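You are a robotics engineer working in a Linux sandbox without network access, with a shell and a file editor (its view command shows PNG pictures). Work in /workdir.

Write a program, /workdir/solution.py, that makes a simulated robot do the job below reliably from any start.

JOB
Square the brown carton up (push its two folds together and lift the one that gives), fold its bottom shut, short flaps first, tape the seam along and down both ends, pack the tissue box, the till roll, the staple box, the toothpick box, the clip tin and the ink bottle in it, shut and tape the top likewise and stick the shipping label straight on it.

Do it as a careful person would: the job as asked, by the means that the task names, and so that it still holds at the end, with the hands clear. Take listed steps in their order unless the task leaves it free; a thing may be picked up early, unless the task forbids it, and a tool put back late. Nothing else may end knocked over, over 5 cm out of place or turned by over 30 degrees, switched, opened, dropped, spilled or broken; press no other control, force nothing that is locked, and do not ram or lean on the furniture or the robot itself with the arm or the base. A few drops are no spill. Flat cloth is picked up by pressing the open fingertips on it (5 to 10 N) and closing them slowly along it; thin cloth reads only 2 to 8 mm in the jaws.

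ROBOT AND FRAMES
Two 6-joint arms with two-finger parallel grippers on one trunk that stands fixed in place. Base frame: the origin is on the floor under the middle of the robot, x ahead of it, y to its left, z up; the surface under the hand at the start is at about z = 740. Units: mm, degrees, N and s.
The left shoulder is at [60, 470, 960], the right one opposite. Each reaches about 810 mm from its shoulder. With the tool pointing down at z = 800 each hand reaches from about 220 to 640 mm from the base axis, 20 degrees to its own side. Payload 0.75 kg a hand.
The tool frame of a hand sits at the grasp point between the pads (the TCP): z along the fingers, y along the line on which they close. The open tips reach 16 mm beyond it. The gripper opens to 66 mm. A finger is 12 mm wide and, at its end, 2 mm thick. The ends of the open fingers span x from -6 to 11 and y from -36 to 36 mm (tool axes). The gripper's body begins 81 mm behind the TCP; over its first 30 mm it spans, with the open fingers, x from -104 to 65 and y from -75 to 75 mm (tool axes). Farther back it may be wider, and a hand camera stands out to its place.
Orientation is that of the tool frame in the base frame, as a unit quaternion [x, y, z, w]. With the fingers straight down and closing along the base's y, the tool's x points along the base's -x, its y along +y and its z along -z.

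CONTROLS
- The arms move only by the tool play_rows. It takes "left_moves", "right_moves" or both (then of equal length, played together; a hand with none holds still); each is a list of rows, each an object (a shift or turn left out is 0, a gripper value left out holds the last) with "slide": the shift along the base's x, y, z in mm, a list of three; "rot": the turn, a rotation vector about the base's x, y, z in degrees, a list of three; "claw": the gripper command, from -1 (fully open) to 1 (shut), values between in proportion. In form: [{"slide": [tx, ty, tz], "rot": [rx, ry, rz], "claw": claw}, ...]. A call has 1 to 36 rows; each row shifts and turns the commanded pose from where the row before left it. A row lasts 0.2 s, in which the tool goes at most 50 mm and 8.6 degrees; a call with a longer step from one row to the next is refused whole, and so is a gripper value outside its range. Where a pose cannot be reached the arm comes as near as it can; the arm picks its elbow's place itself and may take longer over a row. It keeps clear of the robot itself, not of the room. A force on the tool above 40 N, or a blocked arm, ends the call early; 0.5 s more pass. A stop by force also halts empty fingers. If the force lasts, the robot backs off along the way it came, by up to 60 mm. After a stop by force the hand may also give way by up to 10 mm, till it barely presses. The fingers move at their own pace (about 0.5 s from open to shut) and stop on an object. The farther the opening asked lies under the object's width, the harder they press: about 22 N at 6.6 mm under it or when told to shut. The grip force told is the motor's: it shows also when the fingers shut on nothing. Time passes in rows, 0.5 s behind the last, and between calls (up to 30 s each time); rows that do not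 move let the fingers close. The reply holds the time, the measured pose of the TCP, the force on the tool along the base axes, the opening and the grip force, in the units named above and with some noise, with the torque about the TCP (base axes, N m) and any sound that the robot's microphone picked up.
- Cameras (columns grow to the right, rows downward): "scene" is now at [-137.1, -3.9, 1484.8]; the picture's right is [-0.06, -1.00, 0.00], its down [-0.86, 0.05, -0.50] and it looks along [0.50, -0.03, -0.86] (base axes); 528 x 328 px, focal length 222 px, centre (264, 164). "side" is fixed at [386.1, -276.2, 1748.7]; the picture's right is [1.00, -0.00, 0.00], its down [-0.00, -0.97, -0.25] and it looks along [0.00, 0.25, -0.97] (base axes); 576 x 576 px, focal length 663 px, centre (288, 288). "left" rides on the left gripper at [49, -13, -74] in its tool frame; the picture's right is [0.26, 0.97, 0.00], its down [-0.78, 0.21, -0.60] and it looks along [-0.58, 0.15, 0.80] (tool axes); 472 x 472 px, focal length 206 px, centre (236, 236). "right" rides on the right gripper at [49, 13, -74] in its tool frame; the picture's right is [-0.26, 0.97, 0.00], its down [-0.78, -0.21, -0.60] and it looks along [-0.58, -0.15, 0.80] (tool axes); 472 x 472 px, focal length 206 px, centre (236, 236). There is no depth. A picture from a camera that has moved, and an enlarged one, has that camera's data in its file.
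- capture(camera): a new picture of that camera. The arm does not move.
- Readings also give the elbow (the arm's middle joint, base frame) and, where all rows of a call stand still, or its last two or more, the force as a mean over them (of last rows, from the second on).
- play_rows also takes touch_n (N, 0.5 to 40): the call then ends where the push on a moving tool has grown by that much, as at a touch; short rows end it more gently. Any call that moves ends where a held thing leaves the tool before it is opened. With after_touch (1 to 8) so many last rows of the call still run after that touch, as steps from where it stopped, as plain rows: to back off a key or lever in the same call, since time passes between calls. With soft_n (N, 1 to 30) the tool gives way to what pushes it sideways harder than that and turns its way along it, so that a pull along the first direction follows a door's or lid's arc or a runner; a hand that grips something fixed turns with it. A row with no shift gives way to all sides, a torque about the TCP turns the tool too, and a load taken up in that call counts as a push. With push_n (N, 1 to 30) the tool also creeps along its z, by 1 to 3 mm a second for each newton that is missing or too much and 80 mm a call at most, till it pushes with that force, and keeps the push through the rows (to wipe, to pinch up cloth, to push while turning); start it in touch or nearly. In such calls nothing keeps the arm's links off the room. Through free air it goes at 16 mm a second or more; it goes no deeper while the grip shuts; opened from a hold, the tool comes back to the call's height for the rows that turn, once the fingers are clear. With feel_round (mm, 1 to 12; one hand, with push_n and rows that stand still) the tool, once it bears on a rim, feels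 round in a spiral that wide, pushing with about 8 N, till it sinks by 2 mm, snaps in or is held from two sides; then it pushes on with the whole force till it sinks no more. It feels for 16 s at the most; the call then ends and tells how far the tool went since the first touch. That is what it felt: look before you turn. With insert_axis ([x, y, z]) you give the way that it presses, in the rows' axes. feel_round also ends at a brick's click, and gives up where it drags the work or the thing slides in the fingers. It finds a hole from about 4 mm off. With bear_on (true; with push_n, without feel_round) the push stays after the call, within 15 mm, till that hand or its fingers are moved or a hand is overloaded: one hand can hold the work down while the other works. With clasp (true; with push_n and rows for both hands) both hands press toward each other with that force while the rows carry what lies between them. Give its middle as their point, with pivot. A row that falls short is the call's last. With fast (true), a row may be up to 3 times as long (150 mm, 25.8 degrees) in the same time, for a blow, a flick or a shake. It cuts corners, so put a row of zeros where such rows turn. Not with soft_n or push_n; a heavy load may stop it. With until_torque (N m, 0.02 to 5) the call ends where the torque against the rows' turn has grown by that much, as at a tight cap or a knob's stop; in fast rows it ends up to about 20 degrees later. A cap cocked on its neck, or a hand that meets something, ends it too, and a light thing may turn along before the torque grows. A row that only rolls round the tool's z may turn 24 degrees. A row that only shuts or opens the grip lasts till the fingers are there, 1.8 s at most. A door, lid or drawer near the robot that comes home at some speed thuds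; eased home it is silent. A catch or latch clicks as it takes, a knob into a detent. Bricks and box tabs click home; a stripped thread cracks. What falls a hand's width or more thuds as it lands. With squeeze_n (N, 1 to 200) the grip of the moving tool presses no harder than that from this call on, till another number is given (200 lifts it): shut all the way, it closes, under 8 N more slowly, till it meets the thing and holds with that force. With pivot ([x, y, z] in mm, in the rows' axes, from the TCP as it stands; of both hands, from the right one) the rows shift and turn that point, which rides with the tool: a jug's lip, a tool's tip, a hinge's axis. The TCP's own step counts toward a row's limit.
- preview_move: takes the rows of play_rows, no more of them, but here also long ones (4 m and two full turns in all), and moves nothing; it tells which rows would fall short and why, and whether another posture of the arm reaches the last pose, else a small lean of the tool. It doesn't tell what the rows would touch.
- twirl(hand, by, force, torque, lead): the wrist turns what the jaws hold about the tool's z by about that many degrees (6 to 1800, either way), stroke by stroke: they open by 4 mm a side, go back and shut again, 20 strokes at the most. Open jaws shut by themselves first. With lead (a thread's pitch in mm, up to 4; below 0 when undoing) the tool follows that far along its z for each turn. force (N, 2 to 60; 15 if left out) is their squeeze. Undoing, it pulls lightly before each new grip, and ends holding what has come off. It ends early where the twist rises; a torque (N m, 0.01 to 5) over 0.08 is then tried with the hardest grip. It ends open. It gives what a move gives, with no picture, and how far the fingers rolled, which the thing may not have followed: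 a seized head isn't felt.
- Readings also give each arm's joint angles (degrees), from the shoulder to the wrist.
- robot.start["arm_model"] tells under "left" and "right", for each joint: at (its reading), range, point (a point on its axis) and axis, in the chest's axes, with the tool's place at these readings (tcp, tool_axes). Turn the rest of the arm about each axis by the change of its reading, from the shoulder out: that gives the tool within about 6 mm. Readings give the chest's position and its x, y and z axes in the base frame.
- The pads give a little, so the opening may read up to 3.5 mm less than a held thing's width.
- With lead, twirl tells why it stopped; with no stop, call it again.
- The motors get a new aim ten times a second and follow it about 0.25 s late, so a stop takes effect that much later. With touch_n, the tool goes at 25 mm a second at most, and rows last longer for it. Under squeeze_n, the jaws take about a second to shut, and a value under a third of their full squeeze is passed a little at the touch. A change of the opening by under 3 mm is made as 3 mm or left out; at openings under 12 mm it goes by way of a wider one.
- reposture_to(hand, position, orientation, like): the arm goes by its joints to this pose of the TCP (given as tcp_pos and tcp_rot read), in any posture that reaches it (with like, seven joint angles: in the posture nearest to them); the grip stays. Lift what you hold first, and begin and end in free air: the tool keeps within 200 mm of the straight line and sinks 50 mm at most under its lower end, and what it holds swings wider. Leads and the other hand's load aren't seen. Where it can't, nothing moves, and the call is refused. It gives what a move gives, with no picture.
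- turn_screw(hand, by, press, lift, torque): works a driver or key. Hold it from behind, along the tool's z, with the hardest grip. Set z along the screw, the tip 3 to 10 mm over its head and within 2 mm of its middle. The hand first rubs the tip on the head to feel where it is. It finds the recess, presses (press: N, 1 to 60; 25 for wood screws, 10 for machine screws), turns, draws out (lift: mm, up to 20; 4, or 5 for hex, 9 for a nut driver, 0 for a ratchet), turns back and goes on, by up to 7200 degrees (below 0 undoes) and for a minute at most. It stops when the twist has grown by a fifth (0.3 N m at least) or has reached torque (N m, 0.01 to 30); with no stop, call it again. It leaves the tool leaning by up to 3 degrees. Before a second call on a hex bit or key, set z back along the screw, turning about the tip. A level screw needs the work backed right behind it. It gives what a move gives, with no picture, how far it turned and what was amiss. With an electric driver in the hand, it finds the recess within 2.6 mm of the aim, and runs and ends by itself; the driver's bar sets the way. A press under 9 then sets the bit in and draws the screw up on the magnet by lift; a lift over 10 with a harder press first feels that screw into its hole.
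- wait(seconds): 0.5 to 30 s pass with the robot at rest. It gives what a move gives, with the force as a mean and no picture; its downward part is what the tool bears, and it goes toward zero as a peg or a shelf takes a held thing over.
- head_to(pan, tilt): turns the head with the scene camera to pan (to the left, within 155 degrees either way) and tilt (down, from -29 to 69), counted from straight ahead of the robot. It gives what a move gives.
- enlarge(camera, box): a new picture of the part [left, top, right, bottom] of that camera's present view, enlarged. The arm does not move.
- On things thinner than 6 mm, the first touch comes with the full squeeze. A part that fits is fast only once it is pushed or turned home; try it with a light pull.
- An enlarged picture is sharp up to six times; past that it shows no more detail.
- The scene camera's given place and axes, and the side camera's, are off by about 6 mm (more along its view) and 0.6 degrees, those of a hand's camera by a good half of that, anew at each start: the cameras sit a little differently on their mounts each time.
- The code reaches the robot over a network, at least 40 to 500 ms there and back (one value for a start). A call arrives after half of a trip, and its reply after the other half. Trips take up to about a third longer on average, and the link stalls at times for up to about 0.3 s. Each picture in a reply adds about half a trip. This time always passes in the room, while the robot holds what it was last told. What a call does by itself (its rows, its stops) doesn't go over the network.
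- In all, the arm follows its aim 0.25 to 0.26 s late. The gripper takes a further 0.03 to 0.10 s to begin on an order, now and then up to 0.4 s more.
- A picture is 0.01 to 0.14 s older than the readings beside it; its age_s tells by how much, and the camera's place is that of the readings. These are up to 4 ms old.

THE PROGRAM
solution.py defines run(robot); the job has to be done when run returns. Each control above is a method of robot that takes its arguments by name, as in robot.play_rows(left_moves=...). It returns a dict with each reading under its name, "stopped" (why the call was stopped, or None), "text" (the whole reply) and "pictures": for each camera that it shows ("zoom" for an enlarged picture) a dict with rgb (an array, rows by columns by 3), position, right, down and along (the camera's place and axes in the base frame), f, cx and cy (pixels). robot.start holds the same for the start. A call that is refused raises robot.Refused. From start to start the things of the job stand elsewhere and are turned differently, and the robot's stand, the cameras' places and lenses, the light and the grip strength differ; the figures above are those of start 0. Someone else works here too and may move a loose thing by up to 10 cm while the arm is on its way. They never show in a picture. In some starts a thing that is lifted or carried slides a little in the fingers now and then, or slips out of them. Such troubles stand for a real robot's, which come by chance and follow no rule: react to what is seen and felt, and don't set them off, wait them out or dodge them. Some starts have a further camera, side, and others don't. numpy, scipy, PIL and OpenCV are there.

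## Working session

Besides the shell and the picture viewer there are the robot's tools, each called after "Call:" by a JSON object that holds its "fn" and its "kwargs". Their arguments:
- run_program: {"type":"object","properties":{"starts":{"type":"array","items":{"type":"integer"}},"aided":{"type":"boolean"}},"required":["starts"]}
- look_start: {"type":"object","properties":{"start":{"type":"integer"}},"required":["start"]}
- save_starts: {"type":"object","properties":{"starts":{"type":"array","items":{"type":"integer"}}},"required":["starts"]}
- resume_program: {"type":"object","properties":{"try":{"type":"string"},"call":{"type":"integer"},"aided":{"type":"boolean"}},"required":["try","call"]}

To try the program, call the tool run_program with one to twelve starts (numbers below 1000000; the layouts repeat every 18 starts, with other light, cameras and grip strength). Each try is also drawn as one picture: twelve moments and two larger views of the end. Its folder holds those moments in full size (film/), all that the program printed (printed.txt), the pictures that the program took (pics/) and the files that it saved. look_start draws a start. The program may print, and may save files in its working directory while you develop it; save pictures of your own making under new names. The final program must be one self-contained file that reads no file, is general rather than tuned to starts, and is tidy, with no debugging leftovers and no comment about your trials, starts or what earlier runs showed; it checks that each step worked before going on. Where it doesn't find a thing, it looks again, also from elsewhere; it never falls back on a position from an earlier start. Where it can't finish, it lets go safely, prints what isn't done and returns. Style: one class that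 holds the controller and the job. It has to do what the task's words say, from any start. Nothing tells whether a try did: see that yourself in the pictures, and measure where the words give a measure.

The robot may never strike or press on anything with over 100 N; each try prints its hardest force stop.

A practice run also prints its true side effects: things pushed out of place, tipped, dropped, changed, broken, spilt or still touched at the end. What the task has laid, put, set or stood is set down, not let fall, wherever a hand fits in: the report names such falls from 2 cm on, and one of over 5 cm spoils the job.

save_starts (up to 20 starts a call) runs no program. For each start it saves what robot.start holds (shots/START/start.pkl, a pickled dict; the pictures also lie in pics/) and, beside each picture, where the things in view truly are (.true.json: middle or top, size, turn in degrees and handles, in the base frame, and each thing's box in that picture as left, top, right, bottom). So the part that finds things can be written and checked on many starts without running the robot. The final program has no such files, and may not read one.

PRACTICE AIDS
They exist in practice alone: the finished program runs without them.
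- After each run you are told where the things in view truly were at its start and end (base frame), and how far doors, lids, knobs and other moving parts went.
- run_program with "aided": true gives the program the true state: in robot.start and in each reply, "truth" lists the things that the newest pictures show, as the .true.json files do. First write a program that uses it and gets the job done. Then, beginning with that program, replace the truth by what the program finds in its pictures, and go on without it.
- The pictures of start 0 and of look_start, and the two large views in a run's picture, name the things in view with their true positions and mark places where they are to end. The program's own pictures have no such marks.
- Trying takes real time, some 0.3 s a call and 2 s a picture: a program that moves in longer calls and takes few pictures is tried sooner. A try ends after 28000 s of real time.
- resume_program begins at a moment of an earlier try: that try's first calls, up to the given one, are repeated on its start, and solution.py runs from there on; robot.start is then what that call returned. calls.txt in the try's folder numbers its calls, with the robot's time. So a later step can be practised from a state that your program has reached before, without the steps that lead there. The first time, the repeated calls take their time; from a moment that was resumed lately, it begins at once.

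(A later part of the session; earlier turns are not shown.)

```bash
cd /workdir && ls && wc -l src/*
```

```text
__pycache__
b.sh
dry.sh
e.py
full.py
kin.py
lib0.py
old
out
pics
runs
shots
solution.py
src
start0
tools
v.sh
   201 src/1_math.py
   181 src/2_shapes.py
   304 src/2_sight.py
   255 src/3_motion.py
   204 src/4_look.py
   190 src/5_square.py
   120 src/6_fold.py
   179 src/7_tape.py
   149 src/8_pack.py
    94 src/9_label.py
   187 src/dev.py
  2064 total
```

```bash
cd /workdir && cat b.sh v.sh dry.sh full.py && cat src/dev.py
```

```text
#!/bin/bash
# b.sh exp.py [checkpoint.pkl]
cd /workdir; cat src/[0-9]*.py src/dev.py > solution.py
if [ -n "$2" ]; then echo "STATE='$(base64 -w0 $2)'" >> solution.py; else echo "STATE=None" >> solution.py; fi
cat $1 >> solution.py
cat >> solution.py <<'EOT'
_run=run
def run(robot):
    try: _run(robot)
    except Exception as e:
        print('CRASH',repr(e),[(f.name,f.lineno) for f in traceback.extract_tb(e.__traceback__)][2:])
    robot.head_to(pan=120,tilt=-20)
EOT
python3 -m py_compile solution.py
#!/bin/bash
# v.sh n cols scale : log + last n pics of the newest run
cd /workdir; R=$(ls -d runs/* | tail -1); echo $R; cut -c1-230 $R/log.txt | tail -${4:-70}
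python3 tools/mont.py ${2:-3} ${3:-1} $(ls $R/pics/*${5:-zoom}.png | sort -V | tail -${1:-3})
#!/bin/bash
cd /workdir; export OMP_NUM_THREADS=1
python3 tools/t3.py 0,2,4,6,8,10,12,14,16 "$@" > /tmp/o0 2>&1 & python3 tools/t3.py 1,3,5,7,9,11,13,15,17 "$@" > /tmp/o1 2>&1; wait; cat /tmp/o0 /tmp/o1 | sort -s -n -k1,1
def run(robot):
    b=Dev(robot,STATE)
    S=['get_bearings','square_up','shut','tape','turn_over','pack','shut','tape','label_box']
    for k in range(b.__dict__.get('stage',0),len(S)):
        b.stage=k
        if k: b.save(S[k])
        getattr(b,S[k])()
    b.peek('scene',b.on_top(0,0),130); print('ALL DONE')


import builtins, pickle, base64, json, traceback, zlib
np.set_printoptions(precision=1,suppress=True,linewidth=200)
_log=open('log.txt','w')
def print(*a,**k): builtins.print(*a,file=_log,flush=True,**k)
A=vec
I=lambda v:np.round(v).astype(int)
def pack_view(v): return (np.clip(v.rgb+.5,0,255).astype(np.uint8),)+tuple(v[1:])
EDGE=[230,260,230,245,320,240,255,290,260,245,240,270,280,260,235,245,300,240]
LAY=[(420,-77),(485,-79),(441,-155),(462,-31),(518,-66),(490,-182),(452,-121),(503,-135),(492,-126),(449,-75),(480,-128),(516,-139),(506,-128),(510,-205),(451,-81),(455,-93),(538,-184),(493,-114)]
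SIDES=('front','right','back','left')
def true_box(truth,near):
    T={t['name'][13:]:t for t in truth if t['name'].startswith('brown carton')}
    now=lambda n,d=0:T.get(n,{}).get('now',d)
    cs=[now(n,None) for n in('left wall','right wall')]+[180-now('back wall') if 'back wall' in T else None]; cs=[c for c in cs if c is not None]
    corner=np.mean(cs) if cs else 90.
    fl=min(near.lower)>80; up,lo=(tuple(now(f'{k} {e} flap',d) for k in SIDES) for e,d in(('bottom',90*(fl or min(near.upper)>80)),('top',90*(fl and min(near.upper)>80))))
    names=[n for k in SIDES for n in((k+' wall' if k!='front' else ''),k+' bottom flap',k+' top flap')]
    def res(x,R0):
        R=turn(x[3:6])@R0; P=panels(Box(x[:3],R,x[6],up,lo)); o=[[(x[6]-corner)*(3 if cs else .01)]]
        for i,n in enumerate(names):
            if n in T:
                o.append(P[i][1]-T[n]['centre'])
                if 'axis' in T[n]: o.append(60*np.cross(P[i][0][:,0 if i%3 else 2],T[n]['axis']))
        return np.concatenate(o)
    f,R0=min(((least_squares(res,np.r_[near.middle,0,0,0,corner],args=(near.R@M,)),near.R@M) for M in(np.eye(3),Rx(180),Ry(180),Rz(180))),key=lambda c:c[0].cost)
    x=f.x; R=turn(x[3:6])@R0; c=x[6]; sw=lambda a,o:tuple(a[i] for i in o)
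    bs=[Box(x[:3],R,c,up,lo),Box(x[:3],R@Rz(180),c,sw(up,(2,3,0,1)),sw(lo,(2,3,0,1))),Box(x[:3],R@Rx(180),180-c,sw(lo,(2,1,0,3)),sw(up,(2,1,0,3))),Box(x[:3],R@Ry(180),180-c,sw(lo,(0,3,2,1)),sw(up,(0,3,2,1)))]
    return min(bs,key=lambda b:norm(turn_of(b.R@near.R.T)))
class Dev(Packer):
    n=0
    def __init__(s,robot,state=None):
        s.reply=robot.start; s.known={}
        if state:
            s.robot=robot; s.__dict__.update(pickle.loads(zlib.decompress(base64.b64decode(state))))
            s.things.pop('red tape gun',0); s.__dict__.setdefault('gun_home',s.gun); s.__dict__.setdefault('goods',{}); s.__dict__.setdefault('packed',[])
            s.__dict__.setdefault('gains',{'scene':A(1.04,.96,1),'left':A(.99,.97,1.04),'right':A(1,.96,1.05)})
            for a,b in(('gun','tape gun'),('tape gun board','gun board'),('label feeder','label')):
                if a in s.things: s.things[b]=s.things.pop(a)
            s.things.pop('shipping label',0); s.__dict__.setdefault('label',A(577,174,0))
            if len(s.__dict__.get('grasp',''))==3: s.grasp=holding_gun(np.zeros(3),np.eye(3),*s.grasp)
            if 'box' in s.__dict__: s.box=Box(*s.box)
            if 'wide' in s.__dict__: s.wide=View(*s.wide)
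            if 'left_tcp_pos' in robot.start: s.last=robot.start
        else: super().__init__(robot)
        for t in robot.start.get('truth',[]): s.known[t['name']]=t
    def call(s,name,**k):
        r=super().call(name,**k); s.n+=1; s.reply=r
        if r.get('stopped'): print(f'   [{s.n}] STOP',r['stopped'][:110])
        if r.get('heard') and not s.rolling: print(f'   [{s.n}] HEARD',r['heard'])
        for l in r.get('text','').split('\n'):
            if 'out of reach' in l: print(f'   [{s.n}]',l[:170])
        for t in r.get('truth',[]): s.known[t['name']]=t
        return r
    def save(s,tag=''):
        open(f'ck_{s.n}.pkl','wb').write(s.state()); print('CHECKPOINT',s.n,tag,'t=%.0f'%s.last['clock'])
    def dump(s,tag,**d):
        d={k:pack_view(v) if isinstance(v,View) else v for k,v in d.items()}
        pickle.dump(d|{'truth':s.reply.get('truth'),'known':s.known,'q':{h:s.joints(h) for h in HANDS},'open':{h:s.opening(h) for h in HANDS}},open(f'd_{s.n:04d}_{tag}.pkl','wb'))
    def need(s,name):
        for c in('scene','left','right','side'):
            if any(t['name']==name for t in s.reply.get('truth',[])): return True
            try: s.call('capture',camera=c)
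            except Exception: pass
    def thing(s,name): return s.known.get(name)
    def cs(s):
        T={t['name']:t for t in s.reply.get('truth',[])}; o=''
        for n in('brown carton','brown carton inside'):
            if n in T: t=T[n]; o+=f"{n[13:15]}{I(t.get('centre',t.get('top')))} yaw={t['yaw']:.0f} tilt={t.get('tilt')} "; break
        for n,t in sorted(T.items()):
            if 'now' in t and abs(t['now']-90)>2.5 and abs(t['now'])>2.5: o+=''.join(w[0].upper() if i==0 else w[0] for i,w in enumerate(n.split()[2:4]))+f"={t['now']:.0f} "
        print('      ',o)
    def ts(s,name):
        t=[t for t in s.reply.get('truth',[]) if t['name']==name]; print('      ',t and {k:v for k,v in t[0].items() if k not in('box','size')})
    def true_grip(s):
        t=[t for t in s.reply.get('truth',[]) if t['name']=='red tape gun']
        if not t: return None
        p,R=s.pose('right'); c,h=(A(*t[0]['centre'])-p)@R,(A(*t[0]['handles'][0])-p)@R; d=c-h
        a=np.degrees(np.arctan2(-d[0],d[2])); w=np.degrees(np.arcsin(d[1]/norm(d)))-10
        return a,w,h+3.6*unit(d*(1,0,1)),t[0]
    def fresh(s,name): return next((t for t in s.reply.get('truth',[]) if t['name']==name),None)
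    def locate(s,name,view,*a,**k):
        r=super().locate(name,view,*a,**k); s.q=s.qq=max(r[0],s.q if s.tries else 0); s.tries+=1; Dev.view=view; return r
    tries=0; q=0; frame=None
    def qs(s): o=f'q={s.q:.2f}'+(f'x{s.tries}' if s.tries>1 else ''); s.tries=0; return o
    def state(s):
        d={k:v for k,v in s.__dict__.items() if k not in('robot','reply')}|{'last':{k:v for k,v in s.last.items() if k not in('pictures','truth','text')}}
        if 'box' in d: d['box']=tuple(s.box)
        if 'wide' in d: d['wide']=(None,)+tuple(s.wide[1:])
        return zlib.compress(pickle.dumps(d))
    def keep(s,tag,st,*a): pickle.dump({'view':pack_view(Dev.view),'state':st,'args':a,'truth':s.reply.get('truth')},open(f'v_{s.n:04d}_{tag}.pkl','wb'))
    def seek(s,name,near,*a):
        st=s.state()
        try: p=super().seek(name,near,*a)
        finally: s.keep('seek',st,name)
        t=s.fresh({'label':'shipping label','tape gun':'red tape gun'}.get(name,name)); d=norm((p-near[:3])[:2]); q=s.qs()
        if (d>3 and s.n>60) or 'x' in q or s.q<.42: print(f'[{s.n}]',name,I(p),q,'moved %.0f'%d,t and f"err {I(wrap(p-A(*t['centre'][:2],t['yaw']),180))} z {t['foot_top_z'][0]:.0f} tilt {t['tilt']}" or '')
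        return p
    def find_box(s,*a):
        st,was=s.state(),s.box
        try: super().find_box(*a)
        finally: s.keep('box',st,*map(tuple,a))
        b=s.box; e=''
        if s.fresh('brown carton') or s.fresh('brown carton back wall'):
            t=true_box(s.reply['truth'],b); s.frame=(t.middle,t.R); e=f'err {I(measures(b)-measures(t))} dz {b.middle[2]-t.middle[2]:.0f}'
        d=I(measures(b)-measures(was))[:4]; q=s.qs()
        if abs(d).max()>3 or s.qq<.5 or 'x' in q: print(f'[{s.n}] box','L' if lies(b) else 'U',I(measures(b)),q,'off',d,e)
    def look_closer(s,h,name):
        st=s.state()
        try: d=super().look_closer(h,name); print(f'[{s.n}] closer',h,name,d[:3],s.qs()); return d
        except Moved: print(f'[{s.n}] closer',h,name,'MOVED',s.qs()); raise
        finally: s.keep('closer',st,h,name)
    def make_sure(s,name,f):
        try: super().make_sure(name,f)
        except Moved: print(f'[{s.n}] MOVED',name); raise
    def rel(s):
        G=s.pose('right')[1]@s.grasp[1].T; pin=s.grasp[0]+3*s.grasp[1][:,2]-GRIP; a=-heading(s.grasp[1][::2,2]); o=f"at {I((s.tip('right')-s.on_top(0,0))@s.box.R)} lean {np.degrees(np.arcsin(G[2,1])):.0f} a={a:.0f} pin {I(pin)} wag {I(turn_of(s.grasp[1]@holding_gun(0*Z,np.eye(3),a)[1].T)[::2])} {s.qs()}"
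        t=s.fresh('red tape gun')
        if t and s.frame: o+=f" TRUE {I((A(*t['centre'])+G@ROLLER-s.frame[0])@s.frame[1]-54*Z)}"
        return o
    rolling=False
    def find_grasp(s):
        st=s.state()
        try: super().find_grasp()
        finally: s.keep('held',st)
        if not s.rolling: print(f'[{s.n}] grasp',s.rel())
    def roll(s,*a):
        s.rolling=True; o=super().roll(*a); s.rolling=False; print(f'[{s.n}]',*a,s.rel(),'st',I(s.steer),o if o!='None' else ''); return o
    def peek(s,c,P,mm):
        if c=='scene': return s.zoom(A(*P),mm)
        cam=s.mounted(c,View(None,0,0,205.5,A(235.5,235.5))) if c in HANDS else view_of(s.call('capture',camera=c)['pictures'][c])
        size=2*cam.centre+1; half=size*min(.5,cam.f*mm/max(1,(P-cam.p)@cam.R[:,2])/size[1]); at=np.clip(project(cam,A(*P)),half,size-half)
        s.call('enlarge',camera=c,box=[int(b) for b in(*(at-half),*(at+half))])
    def feltf(s,h):
        q=s.joints(h); cmd=inverse(h,*s.aim[h],q-s.zero[h])
        d=cmd+s.zero[h]+sag(h,q)-q-wind_up(h,q,*s.load[h])
        J=np.column_stack([wind_up(h,q,e,s.point[h]) for e in np.eye(3)])
        return np.linalg.lstsq(J/JOINT_FRICTION[:,None],d/JOINT_FRICTION,rcond=None)[0]
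    def show(s,tag='',hs=HANDS,C=np.eye(3)):
        o=f'[{s.n}] {tag}'
        for h in hs:
            p,R=s.pose(h); gp,gR=s.goal[h]
            try: f=I(s.feltf(h)@C)
            except Exception: f=None
            o+=f' | {h[0]} e={I((p+R@s.point[h]-gp-gR@s.point[h])@C)} r={norm(turn_of(R@gR.T)):.0f} f={f} op={s.opening(h):.0f}'
        print(o)
    def adjust(s,place,sightings):
        0 and s.dump('cal',place=place,mount=dict(s.mount),sightings=[(c,q,pack_view(v),(r[0][1:],r[1])) for c,q,v,r in sightings])
        super().adjust(place,sightings); print('views',len(sightings),'flat',s.flat)
    def squeeze(s,place,*a):
        super().squeeze(place,*a)
        if a[0] in(135,): s.show(f'th={a[0]} span={s.span():.0f}',C=Rz(place[2]))
    def prise_open(s,k):
        r=super().prise_open(k); print('prise',k,r,'ground %.1f'%s.ground); return r
    verbose=False
    def grip(s,h,o,**k):
        r=super().grip(h,o,**k)
        if o==0: print(f'[{s.n}] grip',h,r,s.last[h+'_gripper_force'])
        return r
    def follow(s,paths,*a,**k):
        r=super().follow(paths,*a,**k)
        if s.verbose: s.show(hs=list(paths),C=s.box.R); s.cs()
        return r
def checkpointed(*names):
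    for nm in names:
        def f(s,*a,_f=getattr(Dev,nm),_n=nm,**k): s.save(_n); return _f(s,*a,**k)
        setattr(Dev,nm,f)
def verbose(*names):
    for nm in names:
        def f(s,*a,_f=getattr(Dev,nm),**k):
            Dev.verbose=True
            try: return _f(s,*a,**k)
            finally: Dev.verbose=False
        setattr(Dev,nm,f)
def after(name,f):
    g=getattr(Dev,name)
    def w(s,*a,**k): r=g(s,*a,**k); f(s); return r
    setattr(Dev,name,w)
def stepwise(look=None):
    f=Dev.follow
    def g(s,paths,*a,**k):
        for i in range(len(next(iter(paths.values())))):
            r=f(s,{h:p[i:i+1] for h,p in paths.items()},*a,**k)
            if look: look(s)
            if r: return r
    Dev.follow=g
```

```bash
cd /workdir && cat src/1_math.py src/2_shapes.py
```

```text
import math
from collections import namedtuple
from contextlib import suppress
from itertools import cycle, product

import cv2
import numpy as np
from scipy.ndimage import gaussian_filter1d, grey_dilation, maximum_filter1d
from scipy.optimize import least_squares
from scipy.spatial.distance import cdist
from scipy.spatial.transform import Rotation

HANDS = ("left", "right")
TABLE, MAT, FEED = 740.0, 748.0, 823.0
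TIP = 16.0


def vec(*v):
    return np.array(v, float)


X, Y, Z = np.eye(3)
TOE, HEEL = vec(-6, 0, TIP), vec(6, 0, TIP)


def norm(v):
    return float(np.linalg.norm(v))


def unit(v):
    return np.asarray(v, float) / np.linalg.norm(v)


def cos(a):
    return math.cos(math.radians(a))


def sin(a):
    return math.sin(math.radians(a))


def heading(v):
    return math.degrees(math.atan2(v[1], v[0]))


def wrap(a, period=360.0):
    return (a + period / 2) % period - period / 2


def turn(v):
    """Rotation matrix of a rotation vector in degrees."""
    return cv2.Rodrigues(np.radians(np.asarray(v, float)))[0]


def turn_of(R):
    return np.degrees(Rotation.from_matrix(R).as_rotvec())


def Rx(a):
    c, s = cos(a), sin(a)
    return np.array([[1, 0, 0], [0, c, -s], [0, s, c]])


def Ry(a):
    c, s = cos(a), sin(a)
    return np.array([[c, 0, s], [0, 1, 0], [-s, 0, c]])


def Rz(a):
    c, s = cos(a), sin(a)
    return np.array([[c, -s, 0], [s, c, 0], [0, 0, 1]])


def axes(z, y):
    """The frame with this z axis whose y axis is nearest to y."""
    z = unit(z)
    y = unit(y - z * (y @ z))
    return np.column_stack([np.cross(y, z), y, z])


def leaning(toward, tilt, y):
    """Tool axes that point down and, by the tilt, along a level direction."""
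    return axes(toward * sin(tilt) - Z * cos(tilt), y)


def tip_at(p, R, point=(0, 0, TIP)):
    """The tool pose that has a point of the tool at p."""
    return p - R @ point, R


def moved(pose, by):
    return pose[0] + by, pose[1]


def backed(pose, by):
    return moved(pose, -by * pose[1][:, 2])


# Arm kinematics. A posture is the six moving joints in degrees.

UPPER = math.hypot(60, 300)
UPPER_BEND = math.degrees(math.atan2(60, 300))
FORE = 300.0
PALM = 199.7
JOINT_RANGE = np.array([[-175, 175], [-104, 70], [2, 178], [-175, 175], [-105, 126], [-175, 175]], float)
PARK = vec(-15, -17, 108, 0, 89, 0)
JOINT_FRICTION = vec(0.22, 0.55, 0.42, 0.3, 0.14, 0.28)
JOINT_STIFFNESS = vec(70, 215, 190, 25, 70, 10) * 1000 * math.pi / 180


def side(hand):
    return 1 if hand == "right" else -1


def shoulder(hand):
    return vec(60, -470 * side(hand), 960)


def chain(hand, q, foot=np.eye(3)):
    """Elbow, wrist, TCP and tool axes of a posture; foot is the tilt of the arm's mount."""
    g = side(hand)
    waist = foot @ Rz(g * q[0])
    elbow = shoulder(hand) + waist @ Ry(q[1]) @ vec(60, 0, 300)
    fore = waist @ Ry(q[1] + q[2] - 90)
    wrist = elbow + fore[:, 0] * FORE
    R = fore @ Rx(g * q[3]) @ Ry(q[4]) @ Rx(g * q[5]) @ Ry(90)
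    return elbow, wrist, wrist + R[:, 2] * PALM, R


def inverse(hand, p, R, near=None, foot=np.eye(3)):
    """The posture for a tool pose (the one nearest to near), or None out of reach."""
    g = side(hand)
    d, R = (p - R[:, 2] * PALM - shoulder(hand)) @ foot, foot.T @ R
    span = norm(d)
    if not 20 < span < UPPER + FORE - 0.5:
        return None
    lift = math.degrees(math.acos((UPPER ** 2 + span ** 2 - FORE ** 2) / (2 * UPPER * span)))
    bend = 180 - math.degrees(math.acos((UPPER ** 2 + FORE ** 2 - span ** 2) / (2 * UPPER * FORE)))
    q1 = math.degrees(math.atan2(math.hypot(d[0], d[1]), d[2])) - lift - UPPER_BEND
    q2 = bend + UPPER_BEND
    M = (Rz(heading(d)) @ Ry(q1 + q2 - 90)).T @ R @ Ry(-90)
    q = vec(g * heading(d), q1, q2, g * heading((-M[2, 0], M[1, 0])),
            math.degrees(math.acos(max(-1, min(1, M[0, 0])))), g * heading((M[0, 2], M[0, 1])))
    if near is None:
        return q
    both = [q, q * (1, 1, 1, 1, -1, 1) + (0, 0, 0, 180, 0, 180)]
    return min((near + wrap(c - near) for c in both), key=lambda c: np.abs(c - near).sum())


def margin(q):
    """Degrees that are left to the nearest joint limit."""
    return -99.0 if q is None else float(min((q - JOINT_RANGE[:, 0]).min(), (JOINT_RANGE[:, 1] - q).min()))


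def sag(hand, q):
    """How far the soft joints give under the arm's own weight."""
    elbow, wrist, tcp, _ = chain(hand, q)
    out = Rz(side(hand) * q[0])[:, 0]
    e, w, t = ((p - shoulder(hand)) @ out for p in (elbow, wrist, tcp))
    return vec(0, (e + 1.2 * w + 0.8 * t) * 0.95e-3, (1.2 * (w - e) + 0.8 * (t - e)) * 0.92e-3, 0, 0, 0)


def wind_up(hand, q, force, point):
    """How far the joints' commands must lead for a point of the tool to exert a force."""
    g = side(hand)
    elbow, wrist, tcp, R = chain(hand, q)
    across = Rz(g * q[0])[:, 1]
    fore = unit(wrist - elbow)
    pivots = np.array([shoulder(hand), shoulder(hand), elbow, wrist, wrist, wrist])
    spins = np.array([g * Z, across, across, g * fore, turn(g * q[3] * fore) @ across, g * R[:, 2]])
    return np.cross(spins, tcp + R @ point - pivots) @ force / JOINT_STIFFNESS


def slack(q):
    """Degrees that are left to a joint limit, a stretched or folded elbow or a straight wrist."""
    return -99.0 if q is None else min(margin(q), q[2] - 24, 168 - q[2], q[4] - 8)


def hand_balls(hand, opening):
    """Balls that fill the gripper, in the tool's axes; the first FINGER_BALLS fill the fingers' ends."""
    finger = ((3.5, 2, 12, 3), (6.5, 5, 0, 4.5), (9.5, 9, -14, 6.5), (12.5, 13.5, -30, 9), (16, 18, -50, 12),
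              (14, 18, -68, 12))
    return np.array([(i * x, j * (opening / 2 + y), z, r) for x, y, z, r in finger for i in (-1, 1) for j in (-1, 1)]
                    + [(x, y, -87, 13) for x in (-7, 7) for y in range(-63, 64, 21)]
                    + [(-12, 0, -116, 24), (-52, 0, -116, 18), (-90, 0, -120, 29), (50, 13 * side(hand), -80, 14),
                       (35, 13 * side(hand), -95, 10), (0, 0, -150, 31), (0, 0, -180, 33), (0, 0, -205, 33)])


FINGER_BALLS = 16


def arm_balls(hand, q, foot, tool):
    """The balls of a tool, and of the arm that holds it, in the base frame."""
    elbow, wrist, tcp, R = chain(hand, q, foot)
    part = np.linspace(0.15, 1, 7)[:, None]
    middles = np.vstack([tcp + tool[:, :3] @ R.T, wrist + (elbow - wrist) * part,
                         shoulder(hand) + (elbow - shoulder(hand)) * part[1::2]])
    return np.column_stack([middles, np.r_[tool[:, 3], [34] * 7, [45] * 3]])


Trouble, NoWay, Moved = RuntimeError, NotImplementedError, InterruptedError


# Shapes. A block is (axes, middle, half sizes); balls are rows of x, y, z, radius.

LONG, SHORT, FLAP, BOARD = 105.0, 80.0, 80.0, 3.5
HINGE = (50.5, 47.0, 50.5, 47.0)
FRONT, RIGHT, BACK, LEFT = range(4)
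FOLDING_PLACE, PACKING_PLACE = (380, -200, -75), (420, -400, -95)


Box = namedtuple("Box", "middle R corner upper lower", defaults=(90.0, (0, 0, 0, 0), (0, 0, 0, 0)))


def panels(box):
    """The carton's blocks: wall, upper flap and lower flap of each side. Flaps count inward."""
    a, b = X * LONG, Rz(box.corner)[:, 0] * SHORT
    blocks = []
    for k, (at, along) in enumerate(((-b, a), (a, b), (b, -a), (-a, -b))):
        S, half = box.R @ Rz(heading(along)), norm(along)
        at = box.middle + box.R @ at - S[:, 1] * BOARD / 2
        blocks.append((S, at, vec(half, BOARD / 2, HINGE[k])))
        for end, fold in ((1, box.upper[k]), (-1, box.lower[k])):
            F = S @ Rx(-end * fold)
            blocks.append((F, at + end * (S[:, 2] * HINGE[k] + F[:, 2] * FLAP / 2), vec(half - 3, BOARD / 2, FLAP / 2)))
    return blocks


def lying(x, y, yaw, corner=2.0):
    """The carton lying on its front wall, whose middle is at x, y."""
    R = Rz(yaw) @ Rx(90)
    return Box(vec(x, y, TABLE + BOARD) + R @ Rz(corner)[:, 0] * SHORT, R, corner)


def upright(x, y, yaw, corner=90.0):
    return Box(vec(x, y, TABLE + HINGE[FRONT] + FLAP), Rz(yaw), corner)


def measures(box):
    return vec(*box.middle[:2], heading(box.R[:, 0]), box.corner, *box.upper)


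def remeasured(box, x, y, yaw, corner, *upper):
    """The carton in the same attitude with other measures."""
    z = TABLE + BOARD + SHORT * sin(corner) if lies(box) else box.middle[2]
    return Box(vec(x, y, z), Rz(yaw - heading(box.R[:, 0])) @ box.R, corner, upper, box.lower)


def lies(box):
    return box.R[2, 2] < 0.7


def flat_carton(*place):
    return panels(lying(*place))


def on_flap(box, k, along, out, fold=None):
    """A point in an upper flap at some fold, and the flap's axes: along the hinge, inward, outward."""
    F, middle, _ = panels(box if fold is None else box._replace(upper=(fold,) * 4))[3 * k + 1]
    return middle + F @ (along, 0, out - FLAP / 2), F


def pinching(box, k, along, out, slant, flip, fold=None):
    """The tool pose that has an upper flap between the fingertips; the tool slants along the hinge."""
    p, F = on_flap(box, k, along, out, fold)
    return tip_at(p, F @ leaning(X, slant, flip * Y))


def standing(x, y, yaw, size, foot=TABLE):
    return Rz(yaw), vec(x, y, foot + size[2] / 2), vec(*size) / 2


def round_thing(x, y, radius, height, foot):
    return [standing(x, y, yaw, (1.92 * radius, 0.8 * radius, height), foot) for yaw in (0, 45, 90, 135)]


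# Goods in the order of packing: colour, size, width and depth of the grip, berth in the carton, and what is under it.
Good = namedtuple("Good", "colour size width depth berth on", defaults=(None,))
GOODS = {"staple box": Good("yellow", (64, 38, 26), 38, 14, (-51, -28, 223)),
         "toothpick box": Good("blue", (60, 34, 30), 34, 15, (-51, -28, 223), "staple box"),
         "tissue box": Good("green", (70, 46, 40), 46, 16, (54, 28, 47)),
         "clip tin": Good("red", (48, 48, 28), 48, 15, (54, 28, 47), "tissue box"),
         "till roll": Good("white", (45, 45, 57), 45, 16, (-61, 39, 133)),
         "ink bottle": Good("ink", (32, 32, 63), 18, 11, (5, -49, 257))}
STOWING_TILT = 28


def is_round(name):
    return GOODS[name].size[0] == GOODS[name].size[1]


def good_blocks(name, x, y, yaw, foot):
    size = GOODS[name].size
    return round_thing(x, y, size[0] / 2, size[2], foot) if is_round(name) else [standing(x, y, yaw, size, foot)]


def good_balls(name, x, y, yaw, foot):
    a, b, c = GOODS[name].size
    r = min(b, c) / 2
    return carried(np.array([(i * (a / 2 - r), j * (b / 2 - r), r, r + 2) for i in (-1, 1) for j in (-1, 1)]),
                   vec(x, y, foot), Rz(yaw))


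def taking(name, x, y, yaw, foot, tilt):
    """The tool pose that has one of the goods between the fingertips."""
    return tip_at(vec(x, y, foot + GOODS[name].size[2] - GOODS[name].depth), Rz(yaw) @ leaning(X, tilt, Y))


# The tape gun's axes: x toward its nose, y against the way it tapes, z away from the side on which it lies.
GRIP, ROLLER, REEL, NOSE = vec(-90, -17, 0), vec(141.5, -50, 0), vec(38, 8.8, 0), vec(153.5, -50, -29)
GUN_MIDDLE, GUN_WEIGHT = vec(20, -8, 0), 4.0
GUN_BALLS = np.array([(*(REEL + Rz(a)[:, 0] * 30), 29) for a in range(0, 360, 45)] + [(x, -17, 0, 14) for x in (-140, -40)]
                     + [(x, y, z, 12) for x, y in (ROLLER[:2], (118, -28), (105, -45)) for z in (-17, 0, 17)])

# The gun's way: the roller's place along, across and over the carton's top, the gun's lean, and its push ahead and down.
PASSING = ((140, 15, 80, 20, 0, 0), (0, 15, 80, 20, 0, 0), (-140, 10, 76, 20, 0, 0), (-142, 0, -10, 8, 0, 0), (-138, 0, -46, 3, 0, 0))
UP_THE_END = ((-128, 0, -44, 3, 0, 0), *((-120.5, 0, up, 3, 3, 0) for up in (-44, -44, -24, -4)))
OVER_THE_EDGE = ((-126, 0, -2, 3, 0, 0), (-128, 8, 68, 14, 0, 0), (-90, 8, 68, 14, 0, 0), (-90, 4, 40, 10, 0, 0), (-90, 0, 17, 8, 0, 0))
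ALONG_THE_SEAM = ((-90, 0, 12, 8, 0, 5), *((along, 0, 12, 8, 0, 7) for along in (-90, -80, *range(-56, 95, 25))))
ROUND_THE_EDGE = ((94, 0, 16, 8, 0, 0), (106, 0, 26, 25, 0, 0), (122, 0, 22, 55, 0, 0), (134, 0, 6, 74, 0, 0), (132, 0, -12, 80, 0, 0))
DOWN_THE_END = ((120.5, 0, -12, 80, -1.5, 0), *((120.5, 0, up, 80, -4, 0) for up in (-12, -24, -35, -45)))
CUTTING = tuple((120.5, 0, -45, lean, -3, 0) for lean in (65, 52, 45, 38, 31, 25))
TAPING = UP_THE_END + OVER_THE_EDGE + ALONG_THE_SEAM + ROUND_THE_EDGE + DOWN_THE_END


def gun_blocks(p, R):
    parts = [standing(-87, -17, 0, (130, 22, 32), -16), *round_thing(*REEL[:2], 55, 54, -29),
             *round_thing(*ROLLER[:2], 12, 54, -29), standing(112, -32, 0, (36, 30, 54), -29)]
    return [(R @ S, p + R @ middle, half) for S, middle, half in parts]


def holding_gun(p, R, angle, back=0.0, high=0.0):
    """The tool pose that holds the gun at p, R by its handle, with the fingers at an angle to it."""
    return tip_at(p + R @ (GRIP + (-back, 0, 7 + high)), R @ axes(vec(cos(angle), 0, -sin(angle)), Y), (0, 0, 3))


# The label: how deep it is pinched, the fingertips' way off the feeder, and their way along and over the carton's top.
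PINCH = 16
PEELING = ((0, 0, 35), (0, -20, 60), (0, -35, 100))
LAYING = ((-29, 80), (-29, 56), (-35, 40), (-39, 25), (-40, 14))


def border(a, b):
    """Points along the border of a rectangle with these half sides."""
    return np.array([(x, y) for x in np.linspace(-a, a, 2 + int(a / 8)) for y in np.linspace(-b, b, 2 + int(b / 8))
                     if abs(x) == a or abs(y) == b])


def carried(balls, p, R):
    return np.column_stack([p + balls[:, :3] @ R.T, balls[:, 3]])


# Squaring up: the corner's angle, how far the front wall is lifted, the hands' tilts, and their push.
SQUARING = ((2, 0, 26, 33, 0), (7, 0, 26, 33, 15), (16, 0, 26, 32, 13), (28, 0, 26, 30, 7), (42, 0, 26, 28, 4),
            (55, 0, 26, 26, 3), (60, 5, 27, 25, 2), (70, 12, 30, 25, 2), (80, 20, 35, 25, 2), (90, 26, 42, 25, 2),
            (100, 30, 48, 25, 2), (110, 34, 52, 26, 2), (120, 42, 54, 30, 2), (130, 53, 56, 40, 2),
            (135, 57, 58, 45, 2))
EASING = ((130, 53, 56, 40, 1), (120, 42, 54, 30, 1), (110, 32, 52, 25, 0.7), (100, 20, 48, 25, 0.7),
          (92, 8, 44, 25, 0.5), (85, 3, 42, 25, 0))
# Standing it up: how far it is rolled, and the part of its way that it has gone.
STANDING = ((0, 0), (15, 0.1), (30, 0.25), (45, 0.45), (60, 0.7), (75, 0.9), (90, 1))


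def at_folds(place, corner, lift, left_tilt, right_tilt, off=0.0):
    """The tool poses that have the fingertips at the two folds of the lying carton."""
    u, v, _ = Rz(place[2]).T
    foot = vec(*place[:2], TABLE + BOARD) + u * LONG - v * 20
    left = foot - u * (2 * LONG * cos(lift) + off) + Z * 2 * LONG * sin(lift)
    right = foot + u * (2 * SHORT * cos(corner - lift) + off) + Z * 2 * SHORT * sin(corner - lift)
    return {"left": tip_at(left, leaning(u, left_tilt, v), TOE), "right": tip_at(right, leaning(-u, right_tilt, -v), TOE)}


def gaps(balls, blocks):
    """The distance from each ball to the nearest block."""
    R, middle, half = map(np.array, zip(*blocks))
    local = (balls[:, :3] @ np.concatenate(R, 1)).reshape(len(balls), -1, 3) - np.einsum("bi,bij->bj", middle, R)
    out = np.abs(local) - half
    return (np.linalg.norm(np.maximum(out, 0), axis=2) + np.minimum(out.max(2), 0)).min(1) - balls[:, 3]


def apart(a, b):
    return (cdist(a[:, :3], b[:, :3]) - a[:, 3:] - b[:, 3]).min()
```

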